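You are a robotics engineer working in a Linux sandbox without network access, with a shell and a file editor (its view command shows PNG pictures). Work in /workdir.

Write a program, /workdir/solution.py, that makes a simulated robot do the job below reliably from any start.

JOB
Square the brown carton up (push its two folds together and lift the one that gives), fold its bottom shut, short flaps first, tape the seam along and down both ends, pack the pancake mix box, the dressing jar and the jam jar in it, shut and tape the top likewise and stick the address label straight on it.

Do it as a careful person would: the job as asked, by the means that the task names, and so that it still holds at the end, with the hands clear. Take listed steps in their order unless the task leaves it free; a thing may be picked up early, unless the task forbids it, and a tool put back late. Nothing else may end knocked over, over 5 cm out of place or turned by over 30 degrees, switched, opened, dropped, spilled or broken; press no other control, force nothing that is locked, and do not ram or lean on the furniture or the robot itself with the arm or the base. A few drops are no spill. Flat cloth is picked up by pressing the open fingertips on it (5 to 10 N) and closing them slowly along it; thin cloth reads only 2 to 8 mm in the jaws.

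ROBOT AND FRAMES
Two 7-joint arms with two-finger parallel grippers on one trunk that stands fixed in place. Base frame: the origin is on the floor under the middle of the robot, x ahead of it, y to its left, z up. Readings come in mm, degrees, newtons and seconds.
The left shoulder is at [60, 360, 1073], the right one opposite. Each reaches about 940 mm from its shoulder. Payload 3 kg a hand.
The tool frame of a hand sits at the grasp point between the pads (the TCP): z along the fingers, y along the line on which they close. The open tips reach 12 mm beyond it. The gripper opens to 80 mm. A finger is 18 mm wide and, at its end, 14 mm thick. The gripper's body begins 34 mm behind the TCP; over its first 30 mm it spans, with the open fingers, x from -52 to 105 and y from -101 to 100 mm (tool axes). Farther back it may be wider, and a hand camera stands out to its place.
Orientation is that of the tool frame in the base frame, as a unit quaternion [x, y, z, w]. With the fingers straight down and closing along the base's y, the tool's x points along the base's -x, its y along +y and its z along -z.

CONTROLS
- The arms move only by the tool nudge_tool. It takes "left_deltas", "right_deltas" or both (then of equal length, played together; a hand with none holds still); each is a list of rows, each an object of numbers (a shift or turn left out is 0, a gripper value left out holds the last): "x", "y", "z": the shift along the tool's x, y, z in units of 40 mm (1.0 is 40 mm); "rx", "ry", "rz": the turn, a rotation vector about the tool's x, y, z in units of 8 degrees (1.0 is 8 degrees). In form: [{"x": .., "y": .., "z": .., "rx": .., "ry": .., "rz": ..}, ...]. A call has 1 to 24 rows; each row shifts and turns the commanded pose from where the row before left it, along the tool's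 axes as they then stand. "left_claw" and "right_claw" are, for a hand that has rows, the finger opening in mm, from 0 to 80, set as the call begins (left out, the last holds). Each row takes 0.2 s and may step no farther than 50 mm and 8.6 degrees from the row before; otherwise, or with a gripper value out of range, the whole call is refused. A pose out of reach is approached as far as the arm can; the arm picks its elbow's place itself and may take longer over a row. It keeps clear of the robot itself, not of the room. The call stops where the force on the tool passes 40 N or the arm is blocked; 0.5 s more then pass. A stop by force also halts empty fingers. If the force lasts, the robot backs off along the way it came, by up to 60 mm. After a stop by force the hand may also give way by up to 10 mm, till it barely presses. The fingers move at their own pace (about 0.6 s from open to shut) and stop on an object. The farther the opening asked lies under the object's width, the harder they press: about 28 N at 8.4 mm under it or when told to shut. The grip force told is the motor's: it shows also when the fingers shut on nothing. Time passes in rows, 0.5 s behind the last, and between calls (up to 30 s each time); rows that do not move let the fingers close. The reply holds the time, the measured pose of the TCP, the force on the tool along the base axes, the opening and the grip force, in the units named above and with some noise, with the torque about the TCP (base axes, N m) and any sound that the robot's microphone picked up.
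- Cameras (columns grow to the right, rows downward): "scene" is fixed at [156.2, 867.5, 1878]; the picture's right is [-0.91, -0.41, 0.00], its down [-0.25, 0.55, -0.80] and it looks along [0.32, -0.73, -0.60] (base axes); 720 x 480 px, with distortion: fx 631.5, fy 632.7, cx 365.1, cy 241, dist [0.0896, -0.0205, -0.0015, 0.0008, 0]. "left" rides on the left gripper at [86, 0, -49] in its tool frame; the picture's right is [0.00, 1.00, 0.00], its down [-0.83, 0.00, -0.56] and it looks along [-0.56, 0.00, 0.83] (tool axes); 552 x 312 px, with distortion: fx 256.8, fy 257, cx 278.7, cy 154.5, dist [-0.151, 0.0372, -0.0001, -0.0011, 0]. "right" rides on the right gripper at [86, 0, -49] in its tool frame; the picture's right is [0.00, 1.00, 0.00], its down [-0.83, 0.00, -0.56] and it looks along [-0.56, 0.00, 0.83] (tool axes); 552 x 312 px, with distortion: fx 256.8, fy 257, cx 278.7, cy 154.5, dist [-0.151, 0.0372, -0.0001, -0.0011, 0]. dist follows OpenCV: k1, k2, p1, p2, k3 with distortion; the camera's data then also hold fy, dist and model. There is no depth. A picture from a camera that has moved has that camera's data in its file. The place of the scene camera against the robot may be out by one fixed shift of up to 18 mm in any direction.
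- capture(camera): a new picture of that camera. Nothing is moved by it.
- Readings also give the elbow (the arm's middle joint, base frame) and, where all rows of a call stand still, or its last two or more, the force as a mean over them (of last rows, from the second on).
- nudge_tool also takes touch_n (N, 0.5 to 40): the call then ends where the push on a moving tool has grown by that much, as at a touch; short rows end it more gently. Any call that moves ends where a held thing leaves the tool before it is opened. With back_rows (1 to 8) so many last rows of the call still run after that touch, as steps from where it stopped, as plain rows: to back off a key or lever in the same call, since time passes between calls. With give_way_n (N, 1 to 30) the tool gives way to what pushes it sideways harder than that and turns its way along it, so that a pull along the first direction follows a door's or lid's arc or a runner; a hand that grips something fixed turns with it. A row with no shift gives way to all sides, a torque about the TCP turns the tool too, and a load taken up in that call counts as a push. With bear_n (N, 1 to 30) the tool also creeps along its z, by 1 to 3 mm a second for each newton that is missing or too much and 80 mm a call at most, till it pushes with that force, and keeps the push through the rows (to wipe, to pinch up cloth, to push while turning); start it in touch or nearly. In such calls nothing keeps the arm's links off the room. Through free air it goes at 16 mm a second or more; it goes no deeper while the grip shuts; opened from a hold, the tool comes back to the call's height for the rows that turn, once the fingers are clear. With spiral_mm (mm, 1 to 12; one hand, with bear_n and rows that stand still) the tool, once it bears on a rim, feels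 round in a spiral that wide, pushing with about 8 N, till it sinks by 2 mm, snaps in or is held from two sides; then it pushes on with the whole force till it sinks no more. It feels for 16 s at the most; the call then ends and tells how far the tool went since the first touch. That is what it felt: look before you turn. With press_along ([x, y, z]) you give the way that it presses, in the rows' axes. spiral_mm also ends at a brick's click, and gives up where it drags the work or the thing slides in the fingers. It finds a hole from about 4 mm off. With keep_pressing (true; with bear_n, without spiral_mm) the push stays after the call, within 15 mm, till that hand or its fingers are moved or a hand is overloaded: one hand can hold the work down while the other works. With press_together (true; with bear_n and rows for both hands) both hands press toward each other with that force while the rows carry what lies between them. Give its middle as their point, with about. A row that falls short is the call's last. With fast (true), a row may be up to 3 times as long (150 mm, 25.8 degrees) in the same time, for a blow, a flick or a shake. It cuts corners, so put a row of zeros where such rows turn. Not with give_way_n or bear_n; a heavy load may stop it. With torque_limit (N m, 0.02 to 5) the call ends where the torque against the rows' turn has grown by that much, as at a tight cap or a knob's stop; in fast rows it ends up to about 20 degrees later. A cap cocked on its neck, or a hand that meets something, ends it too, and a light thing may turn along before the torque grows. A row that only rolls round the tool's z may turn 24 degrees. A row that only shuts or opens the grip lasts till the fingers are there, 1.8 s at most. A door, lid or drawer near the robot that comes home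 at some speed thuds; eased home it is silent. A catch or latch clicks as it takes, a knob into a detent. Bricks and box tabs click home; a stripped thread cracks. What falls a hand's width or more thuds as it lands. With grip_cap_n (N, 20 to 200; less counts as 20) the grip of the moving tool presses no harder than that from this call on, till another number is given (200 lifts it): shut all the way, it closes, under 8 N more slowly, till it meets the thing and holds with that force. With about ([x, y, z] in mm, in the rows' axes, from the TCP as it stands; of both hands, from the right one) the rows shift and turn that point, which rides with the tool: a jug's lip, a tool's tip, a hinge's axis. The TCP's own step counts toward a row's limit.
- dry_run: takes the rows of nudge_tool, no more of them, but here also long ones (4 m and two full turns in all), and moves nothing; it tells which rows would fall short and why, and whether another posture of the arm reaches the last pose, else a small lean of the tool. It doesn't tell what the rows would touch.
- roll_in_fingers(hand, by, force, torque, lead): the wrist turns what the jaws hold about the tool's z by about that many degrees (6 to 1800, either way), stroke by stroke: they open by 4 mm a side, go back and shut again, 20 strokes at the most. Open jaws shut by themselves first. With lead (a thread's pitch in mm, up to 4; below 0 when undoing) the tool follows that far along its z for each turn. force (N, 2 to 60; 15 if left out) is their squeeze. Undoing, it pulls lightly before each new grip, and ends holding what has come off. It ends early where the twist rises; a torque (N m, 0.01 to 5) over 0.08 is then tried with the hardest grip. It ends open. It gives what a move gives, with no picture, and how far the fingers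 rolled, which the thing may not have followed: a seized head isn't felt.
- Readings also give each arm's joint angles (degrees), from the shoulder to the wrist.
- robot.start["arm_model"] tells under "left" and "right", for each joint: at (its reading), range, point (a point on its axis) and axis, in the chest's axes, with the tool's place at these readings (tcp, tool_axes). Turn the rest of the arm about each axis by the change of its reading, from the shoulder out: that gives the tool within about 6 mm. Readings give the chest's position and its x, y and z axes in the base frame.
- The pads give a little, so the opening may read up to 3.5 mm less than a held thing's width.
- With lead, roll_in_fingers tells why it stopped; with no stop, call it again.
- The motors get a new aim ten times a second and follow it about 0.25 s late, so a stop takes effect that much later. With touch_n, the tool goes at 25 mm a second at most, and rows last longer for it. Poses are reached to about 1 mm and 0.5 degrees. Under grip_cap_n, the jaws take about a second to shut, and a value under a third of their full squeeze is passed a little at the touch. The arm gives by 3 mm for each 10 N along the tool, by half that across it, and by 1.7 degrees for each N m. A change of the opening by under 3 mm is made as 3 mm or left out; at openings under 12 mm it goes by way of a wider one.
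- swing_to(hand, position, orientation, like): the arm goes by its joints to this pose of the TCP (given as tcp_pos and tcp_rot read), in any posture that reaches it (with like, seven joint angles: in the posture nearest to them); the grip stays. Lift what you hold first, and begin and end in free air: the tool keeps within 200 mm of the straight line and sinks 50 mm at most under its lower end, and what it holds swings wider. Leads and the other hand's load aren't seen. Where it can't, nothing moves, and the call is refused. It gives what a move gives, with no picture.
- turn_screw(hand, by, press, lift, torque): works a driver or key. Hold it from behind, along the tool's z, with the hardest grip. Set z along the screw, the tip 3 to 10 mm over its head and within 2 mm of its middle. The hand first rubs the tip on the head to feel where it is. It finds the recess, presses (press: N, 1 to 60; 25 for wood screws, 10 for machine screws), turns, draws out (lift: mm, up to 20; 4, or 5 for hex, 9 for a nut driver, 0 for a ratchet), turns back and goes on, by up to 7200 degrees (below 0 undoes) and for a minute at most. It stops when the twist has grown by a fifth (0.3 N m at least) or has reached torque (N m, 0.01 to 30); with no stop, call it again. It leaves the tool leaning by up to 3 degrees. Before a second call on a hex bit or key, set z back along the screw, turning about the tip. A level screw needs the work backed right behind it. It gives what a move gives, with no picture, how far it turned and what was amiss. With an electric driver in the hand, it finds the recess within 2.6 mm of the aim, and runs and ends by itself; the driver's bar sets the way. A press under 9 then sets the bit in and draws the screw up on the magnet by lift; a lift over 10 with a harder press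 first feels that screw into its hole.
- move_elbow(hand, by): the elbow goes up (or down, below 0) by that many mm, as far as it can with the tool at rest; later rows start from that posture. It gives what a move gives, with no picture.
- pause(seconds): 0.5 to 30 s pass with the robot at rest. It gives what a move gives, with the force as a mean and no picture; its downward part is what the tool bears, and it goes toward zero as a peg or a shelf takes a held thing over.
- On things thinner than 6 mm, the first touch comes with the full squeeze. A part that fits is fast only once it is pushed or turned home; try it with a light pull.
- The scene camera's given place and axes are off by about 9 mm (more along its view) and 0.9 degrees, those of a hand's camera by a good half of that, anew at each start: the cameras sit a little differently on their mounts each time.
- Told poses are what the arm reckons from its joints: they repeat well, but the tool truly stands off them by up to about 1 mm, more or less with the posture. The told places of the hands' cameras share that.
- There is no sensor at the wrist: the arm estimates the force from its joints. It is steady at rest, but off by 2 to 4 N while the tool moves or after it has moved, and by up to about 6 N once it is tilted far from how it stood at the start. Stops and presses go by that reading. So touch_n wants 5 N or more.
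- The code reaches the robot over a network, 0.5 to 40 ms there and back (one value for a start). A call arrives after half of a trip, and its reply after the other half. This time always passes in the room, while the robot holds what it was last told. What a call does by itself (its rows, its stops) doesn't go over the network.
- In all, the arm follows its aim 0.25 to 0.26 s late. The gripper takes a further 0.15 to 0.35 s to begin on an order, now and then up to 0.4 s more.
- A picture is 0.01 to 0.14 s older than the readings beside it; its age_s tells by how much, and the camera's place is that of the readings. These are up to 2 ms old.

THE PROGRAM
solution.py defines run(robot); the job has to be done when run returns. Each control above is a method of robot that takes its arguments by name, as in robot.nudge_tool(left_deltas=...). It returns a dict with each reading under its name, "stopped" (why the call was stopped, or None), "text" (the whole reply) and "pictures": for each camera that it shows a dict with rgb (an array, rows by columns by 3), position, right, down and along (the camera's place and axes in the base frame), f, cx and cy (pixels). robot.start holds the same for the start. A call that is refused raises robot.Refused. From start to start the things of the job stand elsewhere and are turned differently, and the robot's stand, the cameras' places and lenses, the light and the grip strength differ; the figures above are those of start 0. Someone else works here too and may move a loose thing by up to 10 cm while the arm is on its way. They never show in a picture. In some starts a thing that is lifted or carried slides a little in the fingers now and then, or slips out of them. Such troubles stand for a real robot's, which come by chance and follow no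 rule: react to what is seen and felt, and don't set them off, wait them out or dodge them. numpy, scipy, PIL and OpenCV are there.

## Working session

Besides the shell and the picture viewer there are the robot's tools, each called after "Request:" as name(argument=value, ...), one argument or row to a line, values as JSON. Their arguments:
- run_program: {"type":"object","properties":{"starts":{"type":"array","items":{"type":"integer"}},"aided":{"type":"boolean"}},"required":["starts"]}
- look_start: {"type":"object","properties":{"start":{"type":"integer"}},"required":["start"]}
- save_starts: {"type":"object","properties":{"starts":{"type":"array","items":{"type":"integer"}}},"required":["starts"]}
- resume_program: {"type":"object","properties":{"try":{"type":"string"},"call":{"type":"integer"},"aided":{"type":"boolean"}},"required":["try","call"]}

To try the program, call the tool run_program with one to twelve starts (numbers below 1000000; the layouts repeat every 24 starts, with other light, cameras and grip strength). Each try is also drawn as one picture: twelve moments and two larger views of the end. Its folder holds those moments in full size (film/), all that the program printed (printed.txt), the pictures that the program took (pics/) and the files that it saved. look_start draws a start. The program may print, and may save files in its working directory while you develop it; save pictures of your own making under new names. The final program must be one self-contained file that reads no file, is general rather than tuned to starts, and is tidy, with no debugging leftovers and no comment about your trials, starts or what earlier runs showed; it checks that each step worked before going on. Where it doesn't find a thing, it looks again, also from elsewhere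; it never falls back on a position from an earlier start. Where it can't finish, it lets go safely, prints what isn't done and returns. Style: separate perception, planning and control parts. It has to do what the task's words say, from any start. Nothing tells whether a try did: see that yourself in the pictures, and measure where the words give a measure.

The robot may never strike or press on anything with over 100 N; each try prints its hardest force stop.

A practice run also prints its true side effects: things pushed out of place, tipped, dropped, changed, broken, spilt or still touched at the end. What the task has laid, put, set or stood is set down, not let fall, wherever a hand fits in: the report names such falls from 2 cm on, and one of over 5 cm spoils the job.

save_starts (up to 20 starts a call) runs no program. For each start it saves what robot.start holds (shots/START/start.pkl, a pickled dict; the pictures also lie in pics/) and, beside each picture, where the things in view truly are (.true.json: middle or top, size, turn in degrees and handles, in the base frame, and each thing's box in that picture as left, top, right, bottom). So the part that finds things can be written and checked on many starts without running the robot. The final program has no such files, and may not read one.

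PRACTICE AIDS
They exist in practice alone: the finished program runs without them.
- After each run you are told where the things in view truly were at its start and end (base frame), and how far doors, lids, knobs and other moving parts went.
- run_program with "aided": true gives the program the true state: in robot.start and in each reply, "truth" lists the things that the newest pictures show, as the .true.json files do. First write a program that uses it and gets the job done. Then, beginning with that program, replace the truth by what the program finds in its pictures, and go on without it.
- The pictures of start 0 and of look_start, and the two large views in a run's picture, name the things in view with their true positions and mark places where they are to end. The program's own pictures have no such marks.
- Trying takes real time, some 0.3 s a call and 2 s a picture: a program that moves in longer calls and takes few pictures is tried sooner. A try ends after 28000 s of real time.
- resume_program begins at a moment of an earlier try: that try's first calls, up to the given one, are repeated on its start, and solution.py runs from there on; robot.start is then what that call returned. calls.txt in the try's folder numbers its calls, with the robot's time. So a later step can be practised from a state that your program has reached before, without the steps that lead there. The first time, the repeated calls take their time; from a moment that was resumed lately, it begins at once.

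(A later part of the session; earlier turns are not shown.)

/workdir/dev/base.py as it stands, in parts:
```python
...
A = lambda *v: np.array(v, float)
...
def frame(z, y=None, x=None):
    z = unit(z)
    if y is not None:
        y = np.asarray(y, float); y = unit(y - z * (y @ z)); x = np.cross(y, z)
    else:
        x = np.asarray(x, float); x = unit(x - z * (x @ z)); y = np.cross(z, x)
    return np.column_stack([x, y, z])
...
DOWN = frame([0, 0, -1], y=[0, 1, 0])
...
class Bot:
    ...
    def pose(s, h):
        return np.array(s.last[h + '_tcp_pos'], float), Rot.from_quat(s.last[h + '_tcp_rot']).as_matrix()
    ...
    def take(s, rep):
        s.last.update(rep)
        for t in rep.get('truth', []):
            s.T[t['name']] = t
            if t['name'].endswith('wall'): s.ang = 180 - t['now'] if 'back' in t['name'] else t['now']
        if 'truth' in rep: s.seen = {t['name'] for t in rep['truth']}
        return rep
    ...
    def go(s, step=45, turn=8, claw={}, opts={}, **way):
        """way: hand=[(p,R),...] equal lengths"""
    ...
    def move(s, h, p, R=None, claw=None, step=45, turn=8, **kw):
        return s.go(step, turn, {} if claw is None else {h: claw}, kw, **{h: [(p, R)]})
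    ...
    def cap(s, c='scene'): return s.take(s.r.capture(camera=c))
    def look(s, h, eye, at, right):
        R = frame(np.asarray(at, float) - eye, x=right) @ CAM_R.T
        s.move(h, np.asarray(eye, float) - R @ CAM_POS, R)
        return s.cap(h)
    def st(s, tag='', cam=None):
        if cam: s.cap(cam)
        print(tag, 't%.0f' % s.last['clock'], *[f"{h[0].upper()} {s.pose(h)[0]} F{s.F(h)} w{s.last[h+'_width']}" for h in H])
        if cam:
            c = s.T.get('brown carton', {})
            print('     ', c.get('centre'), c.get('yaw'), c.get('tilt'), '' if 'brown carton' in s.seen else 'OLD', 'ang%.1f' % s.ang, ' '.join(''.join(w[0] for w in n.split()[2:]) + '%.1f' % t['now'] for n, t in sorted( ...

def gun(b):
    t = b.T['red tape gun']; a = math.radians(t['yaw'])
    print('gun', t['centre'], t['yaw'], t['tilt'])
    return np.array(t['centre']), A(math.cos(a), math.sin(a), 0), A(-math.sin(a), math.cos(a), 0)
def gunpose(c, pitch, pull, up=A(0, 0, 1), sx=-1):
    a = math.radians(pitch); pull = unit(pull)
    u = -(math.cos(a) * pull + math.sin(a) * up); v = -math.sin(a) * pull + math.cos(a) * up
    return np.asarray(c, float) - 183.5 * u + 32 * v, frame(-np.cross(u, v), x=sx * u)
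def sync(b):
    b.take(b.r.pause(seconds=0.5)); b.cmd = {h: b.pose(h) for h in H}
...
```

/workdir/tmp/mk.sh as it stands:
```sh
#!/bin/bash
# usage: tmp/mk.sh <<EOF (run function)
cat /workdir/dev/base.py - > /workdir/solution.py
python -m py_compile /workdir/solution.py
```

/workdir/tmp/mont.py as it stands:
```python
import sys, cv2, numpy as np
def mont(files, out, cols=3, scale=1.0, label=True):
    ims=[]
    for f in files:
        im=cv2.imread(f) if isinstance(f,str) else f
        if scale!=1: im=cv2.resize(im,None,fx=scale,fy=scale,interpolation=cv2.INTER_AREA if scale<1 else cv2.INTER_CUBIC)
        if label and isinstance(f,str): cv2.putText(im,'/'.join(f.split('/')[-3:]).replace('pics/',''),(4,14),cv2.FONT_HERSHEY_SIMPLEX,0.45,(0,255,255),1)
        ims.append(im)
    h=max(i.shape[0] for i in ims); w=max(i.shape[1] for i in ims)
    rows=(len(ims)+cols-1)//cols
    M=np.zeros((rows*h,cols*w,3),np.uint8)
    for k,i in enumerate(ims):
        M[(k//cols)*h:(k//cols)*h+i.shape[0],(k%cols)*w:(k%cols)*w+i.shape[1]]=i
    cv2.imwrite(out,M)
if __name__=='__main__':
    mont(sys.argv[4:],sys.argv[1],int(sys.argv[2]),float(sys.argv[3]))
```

Request:
resume_program(
  try="011_start11",
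  call=24,
  aided=true,
)

```text
start 11: the program ran to its end; ended at 60 s after 10 calls; force stops 0; side effects: none; picture: runs/014_start11/film.png
truly, at the start (base frame, mm): brown carton middle [707.0, -255.0, 742.0], turned -90.0 degrees; pancake mix box middle [578.0, 11.0, 761.0], turned 94.0 degrees; brown carton inside top [662.0, -255.0, 818.0], turned -90.0 degrees; dressing jar middle [779.0, -50.0, 772.0], turned 37.0 degrees; jam jar middle [723.0, 80.0, 772.0], turned -146.0 degrees; address label middle [687.0, -615.0, 815.0], turned -90.0 degrees; brown carton back bottom flap middle [618.0, -405.0, 751.0], turned to 0.0 degrees (shut 90.0, open 0.0); brown carton right bottom flap middle [622.0, -435.0, 744.0], turned to -0.0 degrees (shut 90.0, open 0.0); brown carton front bottom flap middle [618.0, -255.0, 742.0], turned to 0.0 degrees (shut 90.0, open 0.0); brown carton left bottom flap middle [622.0, -225.0, 748.0], turned to 0.0 degrees (shut 90.0, open 0.0); brown carton back wall middle [707.0, -405.0, 751.0], turned to 178.0 degrees (shut 90.0, open 0.0); brown carton right wall middle [707.0, -435.0, 744.0], turned to 2.0 degrees (shut 90.0, open 0.0); brown carton left wall middle [707.0, -225.0, 748.0], turned to 2.0 degrees (shut 90.0, open 0.0)
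truly, at the end (base frame, mm): brown carton middle [641.0, -225.0, 742.0], turned -91.0 degrees; pancake mix box middle [578.0, 11.0, 761.0], turned 94.0 degrees; brown carton inside top [597.0, -224.0, 818.0], turned -91.0 degrees; dressing jar middle [779.0, -50.0, 772.0], turned 37.0 degrees; jam jar middle [723.0, 80.0, 772.0], turned -146.0 degrees; address label middle [687.0, -615.0, 815.0], turned -90.0 degrees; brown carton left wall middle [642.0, -194.0, 757.0], turned to 8.9 degrees (shut 90.0, open 0.0); brown carton left bottom flap middle [557.0, -192.0, 757.0], turned to 0.0 degrees (shut 90.0, open 0.0); brown carton left top flap middle [727.0, -195.0, 757.0], turned to 0.0 degrees (shut 90.0, open 0.0); label feeder middle [713.0, -615.0, 777.0], turned -90.0 degrees; brown carton front bottom flap middle [552.0, -224.0, 742.0], turned to 0.0 degrees (shut 90.0, open 0.0); brown carton front top flap middle [730.0, -226.0, 742.0], turned to 0.0 degrees (shut 90.0, open 0.0); brown carton right wall middle [638.0, -405.0, 753.0], turned to 8.9 degrees (shut 90.0, open 0.0); brown carton back wall middle [639.0, -373.0, 769.0], turned to 171.1 degrees (shut 90.0, open 0.0); brown carton right top flap middle [723.0, -406.0, 753.0], turned to -0.0 degrees (shut 90.0, open 0.0); brown carton right bottom flap middle [553.0, -403.0, 753.0], turned to -0.1 degrees (shut 90.0, open 0.0)
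truly, parts that move: brown carton back bottom flap turns from 90 (shut) to 0 (open) degrees: 0 at the start, 0 to 0 on the way, 0 at the end; brown carton right bottom flap turns from 90 (shut) to 0 (open) degrees: -0 at the start, -0.1 to -0 on the way, -0.1 at the end; brown carton front bottom flap turns from 90 (shut) to 0 (open) degrees: 0 at the start, 0 to 0.1 on the way, 0 at the end; brown carton left bottom flap turns from 90 (shut) to 0 (open) degrees: 0 at the start, 0 to 0 on the way, 0 at the end; brown carton back wall turns from 90 (shut) to 0 (open) degrees: 178 at the start, 138.4 to 178 on the way, 171.1 at the end; brown carton right wall turns from 90 (shut) to 0 (open) degrees: 2 at the start, 2 to 41.6 on the way, 8.9 at the end; brown carton left wall turns from 90 (shut) to 0 (open) degrees: 2 at the start, 2 to 41.6 on the way, 8.9 at the end; brown carton back top flap turns from 90 (shut) to 0 (open) degrees: 0 at the start, 0 to 0 on the way, 0 at the end
.0]}
{'name': 'brown carton inside', 'top': [597.0, -224.0, 818.0], 'size': [198.0, 138.0], 'yaw': -91.0}
{'name': 'brown carton left wall', 'centre': [642.0, -194.0, 757.0], 'moves': 'turns', 'axis': [-1.0, 0.02, 0.0], 'pivot': [641.0, -268.0, 767.0], 'now': 8.9, 'shut_open': [90.0, 0.0]}
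{'name': 'brown carton left bottom flap', 'centre': [557.0, -192.0, 757.0], 'handles': [[527.0, -216.0, 761.0]], 'moves': 'turns', 'axis': [-0.02, -0.99, 0.15], 'pivot': [595.0, -193.0, 757.0], 'now': 0.0, 'shut_open': [90.0, 0.0]}
{'name': 'brown carton back wall', 'centre': [639.0, -373.0, 769.0], 'moves': 'turns', 'axis': [-1.0, 0.02, 0.0], 'pivot': [637.0, -478.0, 767.0], 'now': 171.1, 'shut_open': [90.0, 0.0]}
{'name': 'brown carton left top flap', 'centre': [727.0, -195.0, 757.0], 'handles': [[756.0, -196.0, 757.0]], 'moves': 'turns', 'axis': [0.02, 0.99, -0.15], 'pivot': [688.0, -194.0, 757.0], 'now': 0.0, 'shut_open': [90.0, 0.0]}
{'name': 'brown carton right bottom flap', 'centre': [553.0, -403.0, 753.0], 'handles': [[524.0, -379.0, 750.0]], 'moves': 'turns', 'axis': [0.02, 0.99, -0.15], 'pivot': [592.0, -404.0, 753.0], 'now': -0.1, 'shut_open': [90.0, 0.0]}
{'name': 'brown carton back top flap', 'centre': [728.0, -375.0, 769.0], 'handles': [[757.0, -375.0, 769.0]], 'moves': 'turns', 'axis': [0.02, 1.0, 0.0], 'pivot': [689.0, -374.0, 769.0], 'now': 0.0, 'shut_open': [90.0, 0.0]}
{'name': 'brown carton front bottom flap', 'centre': [552.0, -224.0, 742.0], 'handles': [[523.0, -189.0, 742.0]], 'moves': 'turns', 'axis': [0.02, 1.0, 0.0], 'pivot': [591.0, -224.0, 742.0], 'now': 0.0, 'shut_open': [90.0, 0.0]}
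{'name': 'brown carton front top flap', 'centre': [730.0, -226.0, 742.0], 'handles': [[760.0, -227.0, 742.0]], 'moves': 'turns', 'axis': [-0.02, -1.0, 0.0], 'pivot': [692.0, -226.0, 742.0], 'now': 0.0, 'shut_open': [90.0, 0.0]}
{'name': 'brown carton back bottom flap', 'centre': [550.0, -372.0, 769.0], 'handles': [[520.0, -405.0, 769.0]], 'moves': 'turns', 'axis': [-0.02, -1.0, 0.0], 'pivot': [588.0, -372.0, 769.0], 'now': 0.0, 'shut_open': [90.0, 0.0]}
{'name': 'brown carton right wall', 'centre': [638.0, -405.0, 753.0], 'moves': 'turns', 'axis': [-1.0, 0.02, 0.0], 'pivot': [640.0, -330.0, 743.0], 'now': 8.9, 'shut_open': [90.0, 0.0]}
{'name': 'brown carton right top flap', 'centre': [723.0, -406.0, 753.0], 'handles': [[753.0, -406.0, 753.0]], 'moves': 'turns', 'axis': [-0.02, -0.99, 0.15], 'pivot': [685.0, -405.0, 753.0], 'now': -0.0, 'shut_open': [90.0, 0.0]}
```

```bash
cd /workdir; head -21 runs/014_start11/printed.txt | cut -c1-200; python tmp/mont.py tmp/m.png 2 1.0 runs/014_start11/pics/*_scene.png >/dev/null; ls runs/014_start11/pics | grep png
```

```text
out t35 L [ 642.1 -114.5  753.9] F[0.  1.4 1.5] w0.0 R [ 640.7 -463.4  854.7] F[-0.6 -1.9  0.8] w0.0
      [642.0, -231.0, 745.0] -91.0 2  ang37.5 
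       bbf=0.0 btf=0.0 bw=142.5 fbf=0.1 ftf=0.0 lbf=0.0 ltf=0.0 lw=37.5 rbf=-0.0
out t36 L [ 641.6 -109.5  753.9] F[-0.5 -1.3  1.5] w0.0 R [ 640.5 -468.3  857.3] F[ 0.1 -0.3  0. ] w0.0
      [641.0, -225.0, 754.0] -91.0 7  ang25.0 
       bbf=0.0 btf=0.0 bw=155.0 fbf=0.1 ftf=0.0 lbf=0.0 ltf=0.0 lw=25.0 rbf=-0.0
out t37 L [ 641.9 -100.   754. ] F[-1.8 -4.2  3.5] w0.0 R [ 641.2 -477.9  862.4] F[0.3 0.4 0.7] w0.0
      [641.0, -225.0, 742.0] -91.0 0  ang8.9 
       btf=0.0 bw=171.1 fbf=0.0 ftf=0.0 lbf=0.0 ltf=0.0 lw=8.9 rbf=-0.1 rtf=-0.0 rw=8.9
out t39 L [642.1 -93.7 903.4] F[-0.4  0.7 -0.5] w0.0 R [ 642.4 -517.9  952. ] F[ 1.1 -0.2  0.8] w0.0
      [641.0, -225.0, 742.0] -91.0 0  ang8.9 
       bw=171.1 fbf=0.0 ftf=0.0 lbf=0.0 ltf=0.0 lw=8.9 rbf=-0.1 rtf=-0.0 rw=8.9
later t60 L [642.1 -93.7 903.3] F[-0.4  0.8 -0.7] w0.0 R [ 642.4 -517.9  952. ] F[ 1.  -0.1  0.5] w0.0
      [641.0, -225.0, 742.0] -91.0 0  ang8.9 
       bw=171.1 fbf=0.0 ftf=0.0 lbf=0.0 ltf=0.0 lw=8.9 rbf=-0.1 rtf=-0.0 rw=8.9
{'name': 'brown carton', 'centre': [641.0, -225.0, 742.0], 'size': [210.0, 101.0, 4.0], 'yaw': -91.0, 'tilt': 0, 'foot_top_z': [740.0, 743.0]}
{'name': 'brown carton inside', 'top': [597.0, -224.0, 818.0], 'size': [198.0, 138.0], 'yaw': -91.0}
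{'name': 'brown carton left wall', 'centre': [642.0, -194.0, 757.0], 'moves': 'turns', 'axis': [-1.0, 0.02, 0.0], 'pivot': [641.0, -268.0, 767.0], 'now': 8.9, 'shut_open': [90.0, 0.0]}
{'name': 'brown carton left bottom flap', 'centre': [557.0, -192.0, 757.0], 'handles': [[527.0, -216.0, 761.0]], 'moves': 'turns', 'axis': [-0.02, -0.99, 0.15], 'pivot': [595.0, -193.0, 757.0], 'now':
{'name': 'brown carton back wall', 'centre': [639.0, -373.0, 769.0], 'moves': 'turns', 'axis': [-1.0, 0.02, 0.0], 'pivot': [637.0, -478.0, 767.0], 'now': 171.1, 'shut_open': [90.0, 0.0]}
{'name': 'brown carton left top flap', 'centre': [727.0, -195.0, 757.0], 'handles': [[756.0, -196.0, 757.0]], 'moves': 'turns', 'axis': [0.02, 0.99, -0.15], 'pivot': [688.0, -194.0, 757.0], 'now': 0.0
030_scene.png
032_scene.png
034_scene.png
036_scene.png
038_scene.png
041_scene.png
```

```bash
cd /workdir
tmp/mk.sh <<'EOF'
def run(robot):
    b = Bot(robot); sync(b)
    b.look('left', A(700, -150, 930), [660, -330, 760], [1, 0, 0])
    pull = [-1, 0, 0]
    for c, p in [([695, -330, 790], 60), ([695, -330, 766], 60), ([695, -330, 761], 60), ([695, -330, 758], 60), ([675, -330, 758], 60), ([640, -330, 758], 60), ([600, -330, 758], 60), ([590, -330, 775], 60), ([580, -330, 800], 60)]:
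        b.move('right', *gunpose(c, p, pull), step=4 if c[2] != 790 else 20); b.take(robot.pause(seconds=0.5)); b.st(str(c), 'left'); print(b.last['right_wrist_torque'])
    print(sorted(b.T))
    print([b.T[n] for n in b.T if 'tape' in n])
EOF
```

```text
(no output)
```

Request:
resume_program(
  try="013_start1",
  call=23,
  aided=true,
)

```text
start 1: the program ran to its end; ended at 78 s after 30 calls; force stops 0; side effects: tape gun is still touched; picture: runs/015_start1/film.png
truly, at the start (base frame, mm): brown carton middle [647.0, -283.0, 742.0], turned -81.0 degrees; pancake mix box middle [620.0, -51.0, 761.0], turned -74.0 degrees; brown carton inside top [603.0, -290.0, 818.0], turned -81.0 degrees; dressing jar middle [750.0, -15.0, 772.0], turned -46.0 degrees; jam jar middle [732.0, -99.0, 772.0], turned -108.0 degrees; address label middle [657.0, -616.0, 815.0], turned -76.0 degrees; brown carton front bottom flap middle [559.0, -297.0, 742.0], turned to 0.0 degrees (shut 90.0, open 0.0); brown carton left bottom flap middle [558.0, -267.0, 748.0], turned to 0.0 degrees (shut 90.0, open 0.0); brown carton back bottom flap middle [582.0, -445.0, 751.0], turned to 0.0 degrees (shut 90.0, open 0.0); brown carton right bottom flap middle [591.0, -474.0, 744.0], turned to -0.0 degrees (shut 90.0, open 0.0); brown carton left wall middle [642.0, -253.0, 748.0], turned to 2.0 degrees (shut 90.0, open 0.0); brown carton back wall middle [670.0, -431.0, 751.0], turned to 178.0 degrees (shut 90.0, open 0.0)
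truly, at the end (base frame, mm): brown carton middle [584.0, -274.0, 742.0], turned -83.0 degrees; pancake mix box middle [620.0, -51.0, 761.0], turned -74.0 degrees; brown carton inside top [540.0, -279.0, 818.0], turned -83.0 degrees; dressing jar middle [750.0, -15.0, 772.0], turned -46.0 degrees; jam jar middle [732.0, -99.0, 772.0], turned -108.0 degrees; address label middle [657.0, -616.0, 815.0], turned -76.0 degrees; red tape gun middle [551.0, -327.0, 947.0], turned 7.0 degrees; brown carton left top flap middle [664.0, -233.0, 748.0], turned to 0.0 degrees (shut 90.0, open 0.0); brown carton front top flap middle [672.0, -262.0, 742.0], turned to 0.1 degrees (shut 90.0, open 0.0); brown carton left wall middle [580.0, -244.0, 748.0], turned to 2.0 degrees (shut 90.0, open 0.0); brown carton front bottom flap middle [496.0, -285.0, 742.0], turned to 0.1 degrees (shut 90.0, open 0.0); brown carton left bottom flap middle [496.0, -255.0, 748.0], turned to 0.0 degrees (shut 90.0, open 0.0); brown carton back bottom flap middle [515.0, -434.0, 751.0], turned to 0.0 degrees (shut 90.0, open 0.0); brown carton back wall middle [603.0, -422.0, 751.0], turned to 178.0 degrees (shut 90.0, open 0.0); brown carton back top flap middle [691.0, -411.0, 751.0], turned to 0.4 degrees (shut 90.0, open 0.0); leaflet middle [947.0, -93.0, 885.0], turned -93.0 degrees
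truly, parts that move: brown carton front bottom flap turns from 90 (shut) to 0 (open) degrees: 0 at the start, 0 to 0.1 on the way, 0.1 at the end; brown carton left bottom flap turns from 90 (shut) to 0 (open) degrees: 0 at the start, 0 to 0 on the way, 0 at the end; brown carton back bottom flap turns from 90 (shut) to 0 (open) degrees: 0 at the start, 0 to 0 on the way, 0 at the end; brown carton right bottom flap turns from 90 (shut) to 0 (open) degrees: -0 at the start, -0 to -0 on the way, -0 at the end; brown carton left wall turns from 90 (shut) to 0 (open) degrees: 2 at the start, 2 to 2 on the way, 2 at the end; brown carton back wall turns from 90 (shut) to 0 (open) degrees: 178 at the start, 178 to 178 on the way, 178 at the end; brown carton back top flap turns from 90 (shut) to 0 (open) degrees: 0 at the start, 0 to 0.7 on the way, 0.4 at the end; brown carton front top flap turns from 90 (shut) to 0 (open) degrees: 0 at the start, 0 to 0.1 on the way, 0.1 at the end
  miss left [-23.8  51.7  18.3] [35.6, 70.7, 13.4, 29.6, -0.1, 77.3, -43.8]
[695, -330, 790] t55 L [ 661.9 -192.   919.6] F[2.1 1.5 1.1] w79.9 R [ 631.1 -329.7  965. ] F[-0.6  1.6 -5.3] w21.8
      [584.0, -274.0, 742.0] -83.0 0  ang2.0 
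[0.62, 0.49, -0.04]
[695, -330, 766] t58 L [ 661.9 -192.   919.6] F[3.5 0.6 1.1] w79.9 R [ 630.8 -329.8  941.1] F[ 1.5  1.5 -4.9] w21.8
      [584.0, -274.0, 742.0] -83.0 0  ang2.0 
[0.56, 0.45, 0.09]
[695, -330, 761] t60 L [ 661.7 -191.9  919.8] F[3.3 0.7 1.2] w79.9 R [ 631.5 -329.6  938.7] F[0.7 1.8 3.4] w21.8
      [584.0, -274.0, 742.0] -83.0 0  ang2.0 
[0.47, -0.05, 0.1]
[695, -330, 758] t62 L [ 661.6 -191.9  919.9] F[3.4 0.7 1.2] w79.9 R [ 631.  -329.1  937.8] F[0.1 2.1 8.2] w21.8
      [584.0, -274.0, 742.0] -83.0 0  ang2.0 
[0.53, -0.32, 0.08]
[675, -330, 758] t65 L [ 661.6 -191.9  919.8] F[3.  1.1 0.4] w79.9 R [ 611.8 -329.1  937.4] F[2.  1.7 6.7] w21.8
      [584.0, -274.0, 742.0] -83.0 0  ang2.0 
[0.62, -0.47, 0.08]
[640, -330, 758] t68 L [ 661.6 -191.8  919.8] F[1.6 1.8 0.1] w79.9 R [ 576.8 -329.7  937. ] F[2.6 1.5 7.3] w22.1
      [584.0, -274.0, 742.0] -83.0 0  ang2.0 
[0.57, -0.68, 0.05]
[600, -330, 758] t72 L [ 661.6 -191.8  919.8] F[1.8 0.9 0.5] w79.9 R [ 536.4 -330.1  937.1] F[1.4 1.  6.9] w22.1
      [584.0, -274.0, 742.0] -83.0 0  ang2.0 
[0.74, -0.62, -0.05]
[590, -330, 775] t74 L [ 661.8 -191.9  919.6] F[ 2.4  0.4 -0.2] w79.9 R [ 525.7 -329.7  949.6] F[-0.5  1.1 -5.8] w21.8
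      [584.0, -274.0, 742.0] -83.0 0  ang2.0 
[0.61, 0.52, -0.18]
[580, -330, 800] t78 L [ 661.8 -191.9  919.6] F[3.1 0.9 1.4] w79.9 R [ 515.4 -330.   974.5] F[-0.4  0.5 -5.7] w21.8
      [584.0, -274.0, 742.0] -83.0 0  ang2.0 
[0.57, 0.47, -0.2]
['address label', 'brown carton', 'brown carton back bottom flap', 'brown carton back top flap', 'brown carton back wall', 'brown carton front bottom flap', 'brown carton front top flap', 'brown carton inside', 'brown carton left bottom flap', 'brown carton left top flap', 'brown carton left wall', 'brown carton right bottom flap', 'dressing jar', 'jam jar', 'leaflet', 'pancake mix box', 'red tape gun']
[{'name': 'red tape gun', 'centre': [551.0, -327.0, 947.0], 'size': [307.0, 125.0, 58.0], 'yaw': 7.0, 'tilt': 93, 'foot_top_z': [782.0, 1112.0], 'handles': [[490.0, -333.0, 1020.0]]}]
```

```bash
cd /workdir; ls runs/015_start1/pics/*.png | tr '\n' ' '; f=($(ls runs/015_start1/pics/*_left.png)); python tmp/mont.py tmp/m.png 2 1.3 ${f[4]} ${f[6]} ${f[7]} ${f[9]}
```

```text
runs/015_start1/pics/034_left.png runs/015_start1/pics/038_left.png runs/015_start1/pics/041_left.png runs/015_start1/pics/045_left.png runs/015_start1/pics/048_left.png runs/015_start1/pics/051_left.png runs/015_start1/pics/055_left.png runs/015_start1/pics/058_left.png runs/015_start1/pics/062_left.png runs/015_start1/pics/065_left.png 
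```

View /workdir/tmp/m.png

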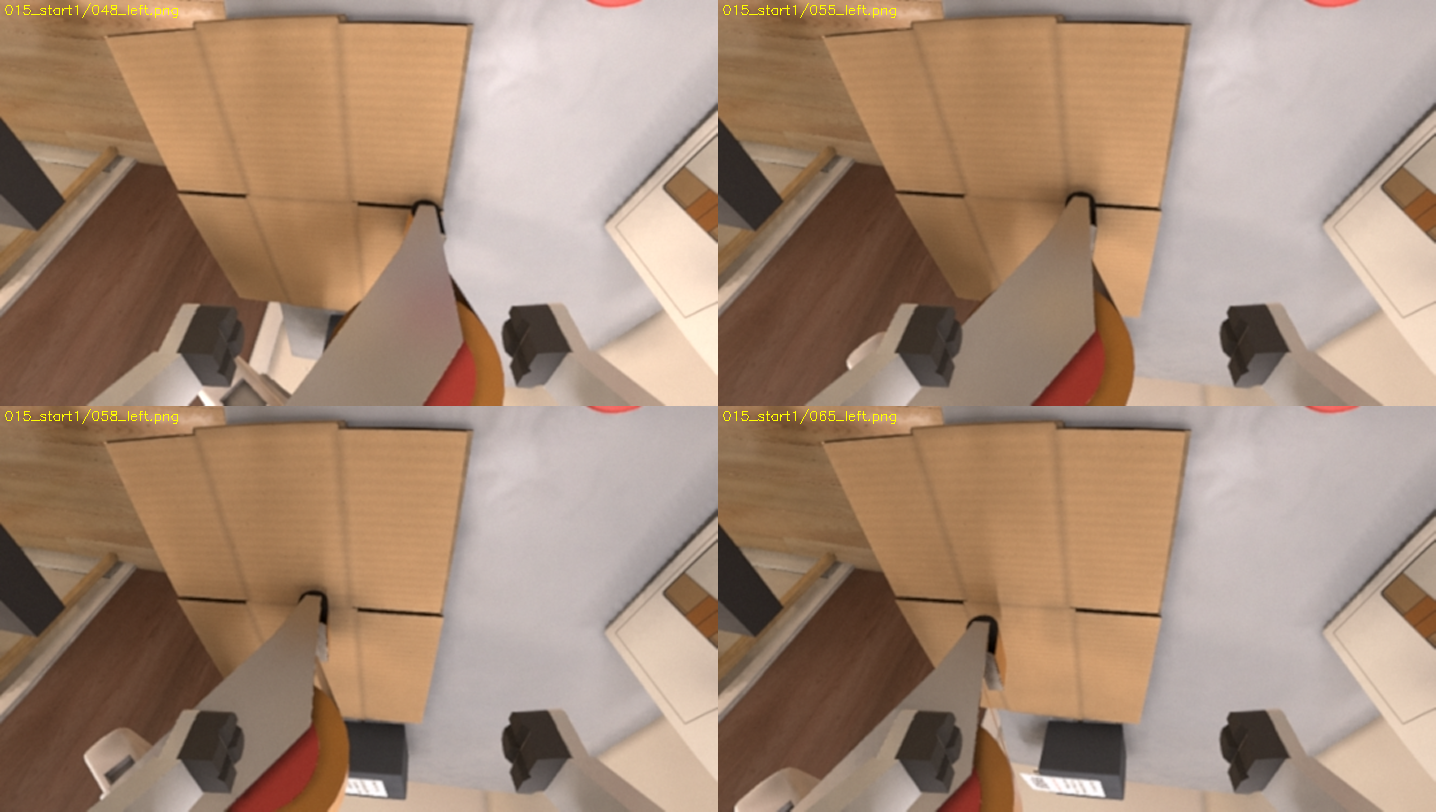

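```bash
cd /workdir; tmp/mk.sh <<'EOF'
def run(robot):
    b = Bot(robot); sync(b)
    b.move('left', [600, 100, 1000], DOWN)
    c = A(640, -130, 900)
    # gun plane vertical, nose toward +y
    b.move('right', [620, -330, 950], frame([0, 0, -1], x=[0, -1, 0]), step=25, turn=6)
    b.cap('scene'); gun(b)
    p, R = b.pose('right'); u = -R[:, 0]; v = np.cross(A(0, 0, 1), u)
    c = p + 183.5 * u - 32 * v; print(c)
    for eye, right in [(c + [0, 110, 20], [1, 0, 0]), (c + [80, 70, 30], [1, -1, 0]), (c + [-80, 70, 30], [1, 1, 0]), (c + [-20, 20, 130], [1, 0, 0]), (c + [-110, -10, 40], [0, 1, 0])]:
        b.look('left', eye, c + [-5, -10, 0], right); print(b.last['pictures']['left']['position'], eye)
EOF
```

```text
(no output)
```

Request:
resume_program(
  try="013_start1",
  call=21,
  aided=true,
)

```text
start 1: the program ran to its end; ended at 60 s after 14 calls; force stops 0; side effects: tape gun is still touched; picture: runs/016_start1/film.png
truly, at the start (base frame, mm): brown carton middle [647.0, -283.0, 742.0], turned -81.0 degrees; pancake mix box middle [620.0, -51.0, 761.0], turned -74.0 degrees; brown carton inside top [603.0, -290.0, 818.0], turned -81.0 degrees; dressing jar middle [750.0, -15.0, 772.0], turned -46.0 degrees; jam jar middle [732.0, -99.0, 772.0], turned -108.0 degrees; address label middle [657.0, -616.0, 815.0], turned -76.0 degrees; brown carton front bottom flap middle [559.0, -297.0, 742.0], turned to 0.0 degrees (shut 90.0, open 0.0); brown carton left bottom flap middle [558.0, -267.0, 748.0], turned to 0.0 degrees (shut 90.0, open 0.0); brown carton back bottom flap middle [582.0, -445.0, 751.0], turned to 0.0 degrees (shut 90.0, open 0.0); brown carton right bottom flap middle [591.0, -474.0, 744.0], turned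 to -0.0 degrees (shut 90.0, open 0.0); brown carton left wall middle [642.0, -253.0, 748.0], turned to 2.0 degrees (shut 90.0, open 0.0); brown carton back wall middle [670.0, -431.0, 751.0], turned to 178.0 degrees (shut 90.0, open 0.0)
truly, at the end (base frame, mm): brown carton middle [584.0, -274.0, 742.0], turned -83.0 degrees; pancake mix box middle [620.0, -51.0, 761.0], turned -74.0 degrees; brown carton inside top [540.0, -279.0, 818.0], turned -83.0 degrees; dressing jar middle [750.0, -15.0, 772.0], turned -46.0 degrees; jam jar middle [732.0, -99.0, 772.0], turned -108.0 degrees; red tape gun middle [603.0, -289.0, 947.0], turned 90.0 degrees; brown carton left wall middle [580.0, -244.0, 748.0], turned to 2.0 degrees (shut 90.0, open 0.0); brown carton front top flap middle [672.0, -262.0, 742.0], turned to 0.0 degrees (shut 90.0, open 0.0); brown carton back top flap middle [691.0, -411.0, 751.0], turned to 0.0 degrees (shut 90.0, open 0.0); brown carton left top flap middle [664.0, -233.0, 748.0], turned to 0.0 degrees (shut 90.0, open 0.0); brown carton front bottom flap middle [496.0, -285.0, 742.0], turned to 0.1 degrees (shut 90.0, open 0.0); brown carton back bottom flap middle [515.0, -434.0, 751.0], turned to 0.0 degrees (shut 90.0, open 0.0); brown carton left bottom flap middle [496.0, -255.0, 748.0], turned to 0.0 degrees (shut 90.0, open 0.0); leaflet middle [947.0, -93.0, 885.0], turned -93.0 degrees
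truly, parts that move: brown carton front bottom flap turns from 90 (shut) to 0 (open) degrees: 0 at the start, 0 to 0.1 on the way, 0.1 at the end; brown carton left bottom flap turns from 90 (shut) to 0 (open) degrees: 0 at the start, 0 to 0 on the way, 0 at the end; brown carton back bottom flap turns from 90 (shut) to 0 (open) degrees: 0 at the start, 0 to 0 on the way, 0 at the end; brown carton right bottom flap turns from 90 (shut) to 0 (open) degrees: -0 at the start, -0 to -0 on the way, -0 at the end; brown carton left wall turns from 90 (shut) to 0 (open) degrees: 2 at the start, 2 to 2 on the way, 2 at the end; brown carton back wall turns from 90 (shut) to 0 (open) degrees: 178 at the start, 178 to 178 on the way, 178 at the end; brown carton back top flap turns from 90 (shut) to 0 (open) degrees: 0 at the start, 0 to 0 on the way, 0 at the end; brown carton front top flap turns from 90 (shut) to 0 (open) degrees: 0 at the start, 0 to 0.1 on the way, 0 at the end
gun [602.0, -290.0, 947.0] 90.0 3
[ 651.  -147.6  949.6]
[652.3 -36.9 969.2] [651.  -37.6 969.6]
[725.5 -70.8 976.8] [731.  -77.6 979.6]
[565.8 -80.6 977.9] [571.  -77.6 979.6]
  miss left [-0.4 13.6 -4.1] [24.3, 67.4, 60.2, 40.0, -62.4, 91.5, -14.5]
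[ 609.  -100.5 1053.6] [ 631.  -127.6 1079.6]
[ 541.5 -159.1  990.1] [ 541.  -157.6  989.6]
```

```bash
cd /workdir; f=($(ls runs/016_start1/pics/*_left.png)); python tmp/mont.py tmp/m.png 2 1.4 ${f[@]: -5}
```

```text
(no output)
```

View /workdir/tmp/m.png

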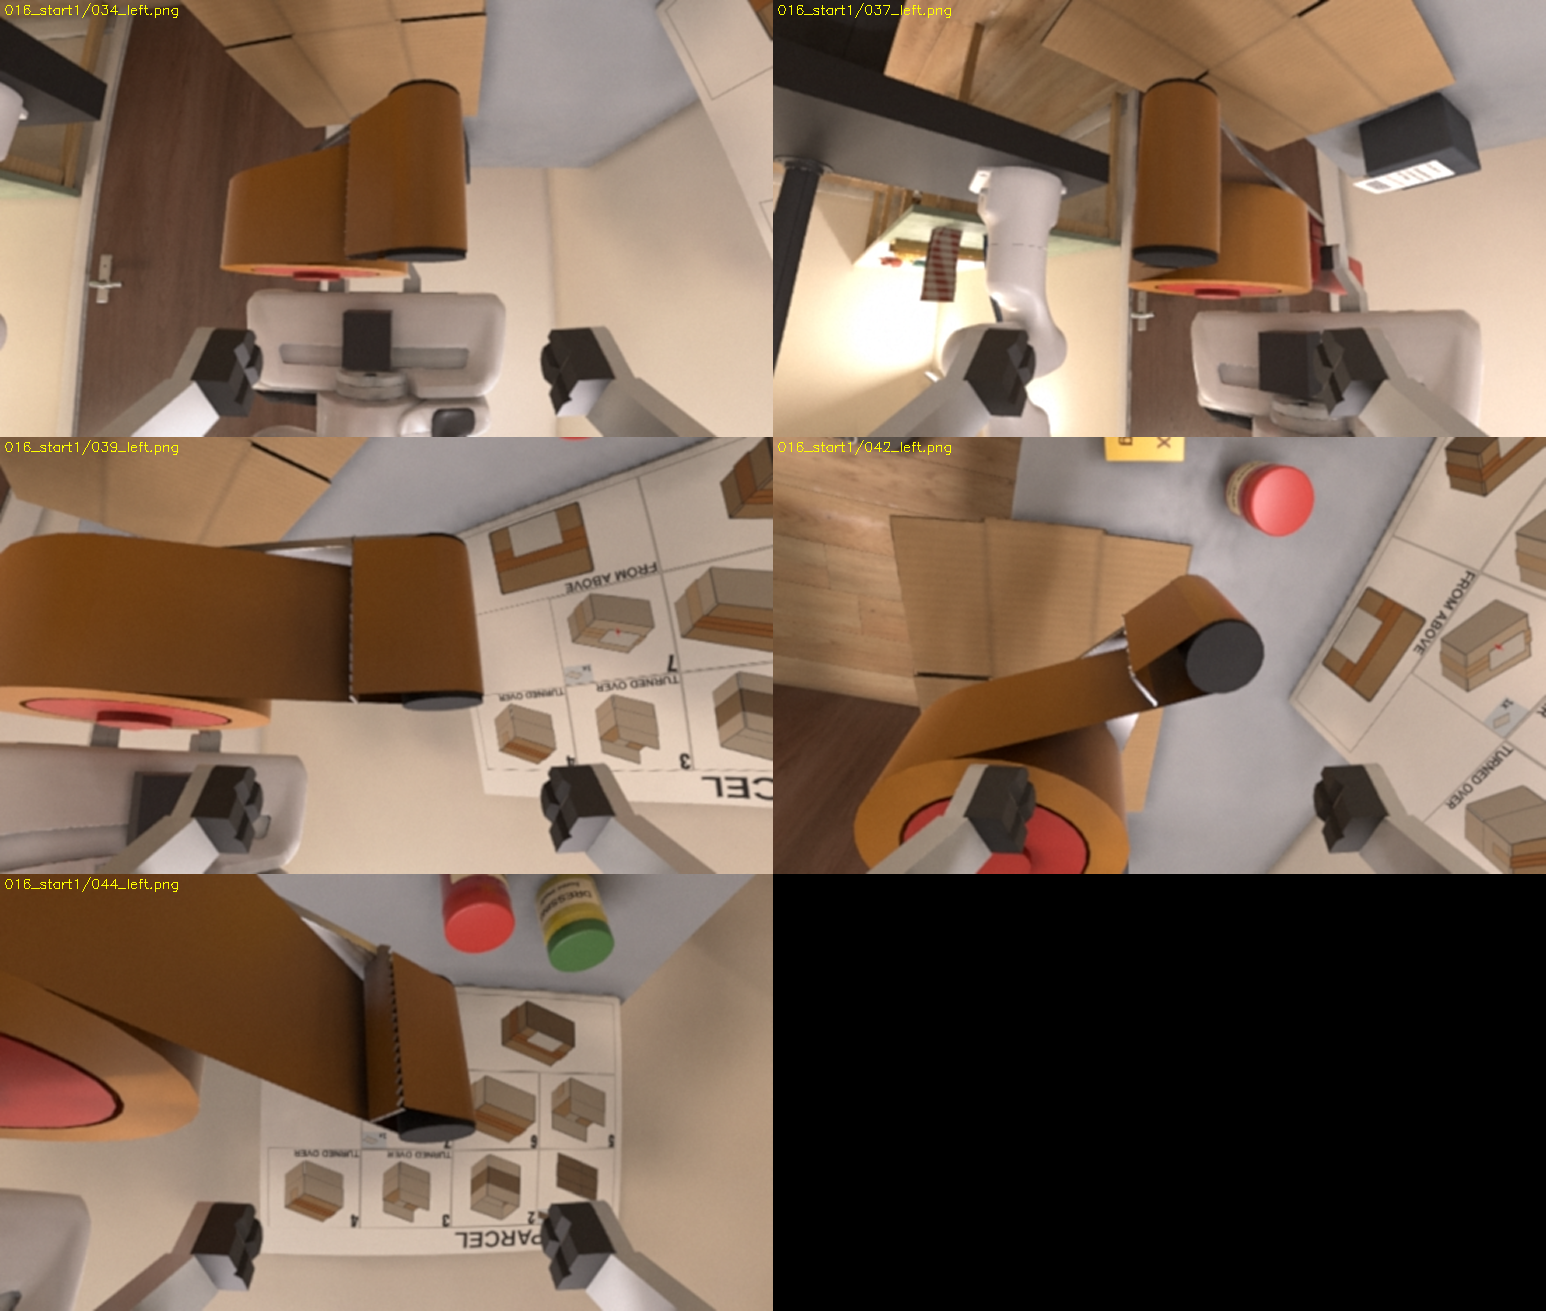

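```bash
cd /workdir
tmp/mk.sh <<'EOF'
Z = A(0, 0, 1)
def lean(inw, deg):
    a = math.radians(deg)
    return frame(inw * math.sin(a) - Z * math.cos(a), x=inw * math.cos(a) + Z * math.sin(a))
def run(robot):
    b = Bot(robot)
    b.go(claw=dict(left=30, right=30), left=[([600, 0, 1000], frame([0, 0, -1], x=[0, -1, 0]))], right=[([707, -330, 900], DOWN)])
    b.move('right', [707, -330, 790])
    b.move('right', [707, -330, 761], step=5)
    b.move('right', [680, -300, 761], step=3)
    b.move('right', [680, -300, 850]); b.st('up', 'right')
    t = b.T['brown carton']; c = np.array(t['centre']); a = math.radians(t['yaw']); e = -A(math.cos(a), math.sin(a), 0); c[2] = 743.5
    def left(phi, th, shift, push):
        R = lean(-e, th); f = math.radians(phi)
        up = R @ A(9, 0, 12); low = R @ A(-9, 0, 12)
        z = 741.5 - low[2]; h = z + up[2] - 743.5
        s = 0 if h < 3.5 * math.cos(f) else h / math.tan(f) - 3.5 / math.sin(f)
        s = min(s, 3)
        p = c + e * (105 - shift - s - push) - up; p[2] = z
        return p, R
    def right(phi, shift, d, lift=0):
        R = lean(e, 10); f = math.radians(phi)
        return c - e * (105 + shift) + (150 - d) * (-e * math.cos(f) + Z * math.sin(f)) - R @ A(9, 0, 12) + Z * lift, R
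    up = lambda pr, d: (pr[0] + Z * d, pr[1])
    L = left(2, 10, 0, -5); P = right(2, 0, -5)
    b.go(left=[up(L, 90)], right=[up(P, 90)])
    b.go(step=10, left=[up(L, 10)], right=[up(P, 10)])
    b.go(step=2, left=[L, left(2, 10, 0, 8), left(2, 10, 0, 8)], right=[P, right(2, 0, 8), right(6, 0, 8)]); b.st('in', 'scene')
    for phi, th, sh, d in [(15, 10, 0, 6), (30, 12, 8, 4), (45, 25, 30, 3), (60, 38, 60, 3), (70, 45, 80, 3), (80, 50, 100, 3)]:
        b.go(step=4, turn=2, left=[left(phi, th, sh, d)], right=[right(phi, sh, d)]); b.st('arc %d' % phi, 'scene')
    L = b.cmd['left']
    b.move('left', L[0] + e * 15 + Z * 8, step=3); b.st('left out', 'scene')
    b.move('left', L[0] + e * 120 + Z * 200); 
    for phi in [90, 100, 110, 118, 124, 115, 105, 95, 85]:
        b.move('right', *right(phi, 100, 3), step=4); b.st('arc %d' % phi, 'scene')
    b.move('right', b.cmd['right'][0] - e * 20 + Z * 30); b.st('free', 'scene')
EOF
```

```text
(no output)
```

Request:
run_program(
  starts=[11],
  aided=true,
)

```text
start 11: the program ran to its end; ended at 52 s after 45 calls; force stops 0; side effects: none; picture: runs/017_start11/film.png
truly, at the start (base frame, mm): brown carton middle [707.0, -255.0, 742.0], turned -90.0 degrees; pancake mix box middle [578.0, 11.0, 761.0], turned 94.0 degrees; brown carton inside top [662.0, -255.0, 818.0], turned -90.0 degrees; dressing jar middle [779.0, -50.0, 772.0], turned 37.0 degrees; jam jar middle [723.0, 80.0, 772.0], turned -146.0 degrees; address label middle [687.0, -615.0, 815.0], turned -90.0 degrees; brown carton back bottom flap middle [618.0, -405.0, 751.0], turned to 0.0 degrees (shut 90.0, open 0.0); brown carton right bottom flap middle [622.0, -435.0, 744.0], turned to -0.0 degrees (shut 90.0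, open 0.0); brown carton front bottom flap middle [618.0, -255.0, 742.0], turned to 0.0 degrees (shut 90.0, open 0.0); brown carton left bottom flap middle [622.0, -225.0, 748.0], turned to 0.0 degrees (shut 90.0, open 0.0); brown carton back wall middle [707.0, -405.0, 751.0], turned to 178.0 degrees (shut 90.0, open 0.0); brown carton right wall middle [707.0, -435.0, 744.0], turned to 2.0 degrees (shut 90.0, open 0.0); brown carton left wall middle [707.0, -225.0, 748.0], turned to 2.0 degrees (shut 90.0, open 0.0)
truly, at the end (base frame, mm): brown carton middle [685.0, -317.0, 742.0], turned -90.0 degrees; pancake mix box middle [578.0, 11.0, 761.0], turned 94.0 degrees; brown carton inside top [640.0, -317.0, 818.0], turned -90.0 degrees; dressing jar middle [779.0, -50.0, 772.0], turned 37.0 degrees; jam jar middle [723.0, 80.0, 772.0], turned -146.0 degrees; address label middle [688.0, -632.0, 815.0], turned -90.0 degrees; brown carton back wall middle [686.0, -467.0, 751.0], turned to 178.0 degrees (shut 90.0, open 0.0); brown carton back bottom flap middle [597.0, -467.0, 751.0], turned to 0.0 degrees (shut 90.0, open 0.0); brown carton back top flap middle [774.0, -467.0, 751.0], turned to 0.0 degrees (shut 90.0, open 0.0); brown carton right bottom flap middle [601.0, -497.0, 744.0], turned to -0.0 degrees (shut 90.0, open 0.0); label feeder middle [714.0, -632.0, 777.0], turned -90.0 degrees; brown carton front bottom flap middle [596.0, -317.0, 742.0], turned to 0.1 degrees (shut 90.0, open 0.0); brown carton front top flap middle [774.0, -317.0, 742.0], turned to 0.1 degrees (shut 90.0, open 0.0); brown carton left wall middle [685.0, -287.0, 748.0], turned to 2.0 degrees (shut 90.0, open 0.0); brown carton left bottom flap middle [600.0, -287.0,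 748.0], turned to 0.0 degrees (shut 90.0, open 0.0); brown carton left top flap middle [770.0, -287.0, 748.0], turned to 0.0 degrees (shut 90.0, open 0.0)
truly, parts that move: brown carton back bottom flap turns from 90 (shut) to 0 (open) degrees: 0 at the start, 0 to 0 on the way, 0 at the end; brown carton right bottom flap turns from 90 (shut) to 0 (open) degrees: -0 at the start, -0 to -0 on the way, -0 at the end; brown carton front bottom flap turns from 90 (shut) to 0 (open) degrees: 0 at the start, 0 to 0.1 on the way, 0.1 at the end; brown carton left bottom flap turns from 90 (shut) to 0 (open) degrees: 0 at the start, 0 to 0 on the way, 0 at the end; brown carton back wall turns from 90 (shut) to 0 (open) degrees: 178 at the start, 178 to 178 on the way, 178 at the end; brown carton right wall turns from 90 (shut) to 0 (open) degrees: 2 at the start, 2 to 2 on the way, 2 at the end; brown carton left wall turns from 90 (shut) to 0 (open) degrees: 2 at the start, 2 to 2 on the way, 2 at the end; brown carton back top flap turns from 90 (shut) to 0 (open) degrees: 0 at the start, 0 to 0 on the way, 0 at the end
-0.3  0.4  1.5] w29.6
      [685.0, -241.0, 742.0] -90.0 0  ang2.0 
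arc 30 t24 L [ 685.7 -129.2  755.3] F[-0.9  1.5 -0.9] w30.6 R [ 684.1 -474.6  816.9] F[-0.7  1.4  1.1] w29.6
      [685.0, -245.0, 742.0] -90.0 0  ang2.0 
arc 45 t26 L [ 685.1 -149.6  757.4] F[ 0.3  2.7 -1.2] w30.6 R [ 684.3 -475.   848.4] F[-0.6  0.8  0.5] w29.6
      [685.0, -261.0, 742.0] -90.0 0  ang2.0 
arc 60 t28 L [ 685.5 -178.5  757.4] F[0.6 3.  0.5] w30.4 R [ 684.2 -474.1  871.9] F[ 0.6 -0.5  0. ] w29.6
      [685.0, -290.0, 742.0] -90.0 0  ang2.0 
arc 70 t30 L [ 687.9 -190.2  757.7] F[-1.2 17.4  1.3] w30.6 R [ 684.2 -471.4  882.8] F[ 0.9 -2.2  0.6] w29.6
      [686.0, -301.0, 742.0] -90.0 0  ang2.0 
arc 80 t31 L [ 689.3 -207.3  758.8] F[-0.5 19.2  2.6] w30.6 R [ 684.2 -467.   889.4] F[ 0.2 -0.4  2. ] w29.6
      [687.0, -317.0, 742.0] -90.0 0  ang2.0 
left out t33 L [ 685.6 -199.8  765.1] F[ 0.5  0.1 -2.5] w30.6 R [ 684.3 -467.1  889.2] F[ 0.2 -0.4  2. ] w29.6
      [685.0, -317.0, 742.0] -90.0 0  ang2.0 
arc 90 t37 L [685.  -95.  956.1] F[ 0.8  0.4 -2.4] w30.6 R [ 683.9 -441.6  892.6] F[-0.1 -0.8  1.7] w29.6
      [685.0, -317.0, 742.0] -90.0 0  ang2.0 
arc 100 t39 L [685.  -95.1 956.1] F[ 1.   0.5 -2.3] w30.6 R [ 684.1 -416.8  890.8] F[-0.7 -1.1  0.7] w29.6
      [685.0, -317.0, 742.0] -90.0 0  ang2.0 
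arc 110 t41 L [685.  -95.  956.1] F[ 0.8  0.4 -2.5] w30.6 R [ 683.8 -392.2  885.3] F[-0.4 -1.7  1.6] w29.6
      [685.0, -317.0, 742.0] -90.0 0  ang2.0 
arc 118 t42 L [685. -95. 956.] F[ 0.9  0.2 -2.4] w30.6 R [ 684.3 -373.1  877.3] F[ 0.8 -0.8  1. ] w29.6
      [685.0, -317.0, 742.0] -90.0 0  ang2.0 
arc 124 t44 L [685. -95. 956.] F[ 0.8  0.3 -2.3] w30.6 R [ 683.9 -360.   869.1] F[1.6 0.3 1.4] w29.6
      [685.0, -317.0, 742.0] -90.0 0  ang2.0 
arc 115 t46 L [685. -95. 956.] F[ 0.8  0.4 -2.4] w30.6 R [ 684.2 -380.3  880.4] F[ 1.1 -0.1  0.2] w29.6
      [685.0, -317.0, 742.0] -90.0 0  ang2.0 
arc 105 t48 L [685. -95. 956.] F[ 0.9  0.6 -2.5] w30.6 R [ 684.2 -404.6  888.6] F[ 0.3 -0.4  1. ] w29.6
      [685.0, -317.0, 742.0] -90.0 0  ang2.0 
arc 95 t50 L [685. -95. 956.] F[ 0.8  0.4 -2.5] w30.6 R [ 683.8 -430.1  892.1] F[0.3 0.1 0.4] w29.6
      [685.0, -317.0, 742.0] -90.0 0  ang2.0 
arc 85 t52 L [684.9 -95.  956.1] F[ 0.9  0.6 -2.3] w30.6 R [ 684.2 -455.7  891.8] F[-0.2  2.  -0.2] w29.6
      [685.0, -317.0, 742.0] -90.0 0  ang2.0 
free t52 L [685.2 -94.7 955.8] F[ 0.8  1.  -2.8] w30.6 R [ 684.5 -475.7  920.9] F[-0.1  0.1  0.7] w29.6
      [685.0, -317.0, 742.0] -90.0 0  ang2.0
```

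```bash
cd /workdir; head -8 runs/017_start11/printed.txt | cut -c1-200
```

```text
up t11 L [599.4  -0.1 999.9] F[-0.1 -0.1  0.1] w30.6 R [ 680.5 -300.6  849.4] F[ 0.2 -0.1  0.2] w29.6
      [685.0, -233.0, 742.0] -90.0 0  ang2.0 
  miss right [  1.4 -10.2   9.9] [-3.7, 42.7, -10.9, 101.9, 25.0, 40.2, 58.6]
in t20 L [ 684.9 -125.6  755.6] F[-0.6  1.7 -2.2] w30.6 R [ 686.4 -500.4  778.5] F[ -2.  -14.8  17.7] w29.6
      [685.0, -241.0, 742.0] -90.0 0  ang2.0 
arc 15 t21 L [ 685.5 -124.3  755.2] F[-0.3  0.7 -1.4] w30.6 R [ 683.2 -478.8  781.4] F[-0.3  0.4  1.5] w29.6
      [685.0, -241.0, 742.0] -90.0 0  ang2.0 
arc 30 t24 L [ 685.7 -129.2  755.3] F[-0.9  1.5 -0.9] w30.6 R [ 684.1 -474.6  816.9] F[-0.7  1.4  1.1] w29.6
```

```bash
cd /workdir
sed -i 's/\[680, -300, 761\]/[625, -292, 761]/; s/\[680, -300, 850\]/[625, -292, 850]/; s/(30, 12, 8, 4), (45, 25, 30, 3), (60, 38, 60, 3), (70, 45, 80, 3), (80, 50, 100, 3)/(30, 12, 8, 4), (45, 25, 30, 3), (60, 38, 60, 3), (70, 45, 80, 3), (78, 50, 100, 3)/' solution.py
```

```text
(no output)
```

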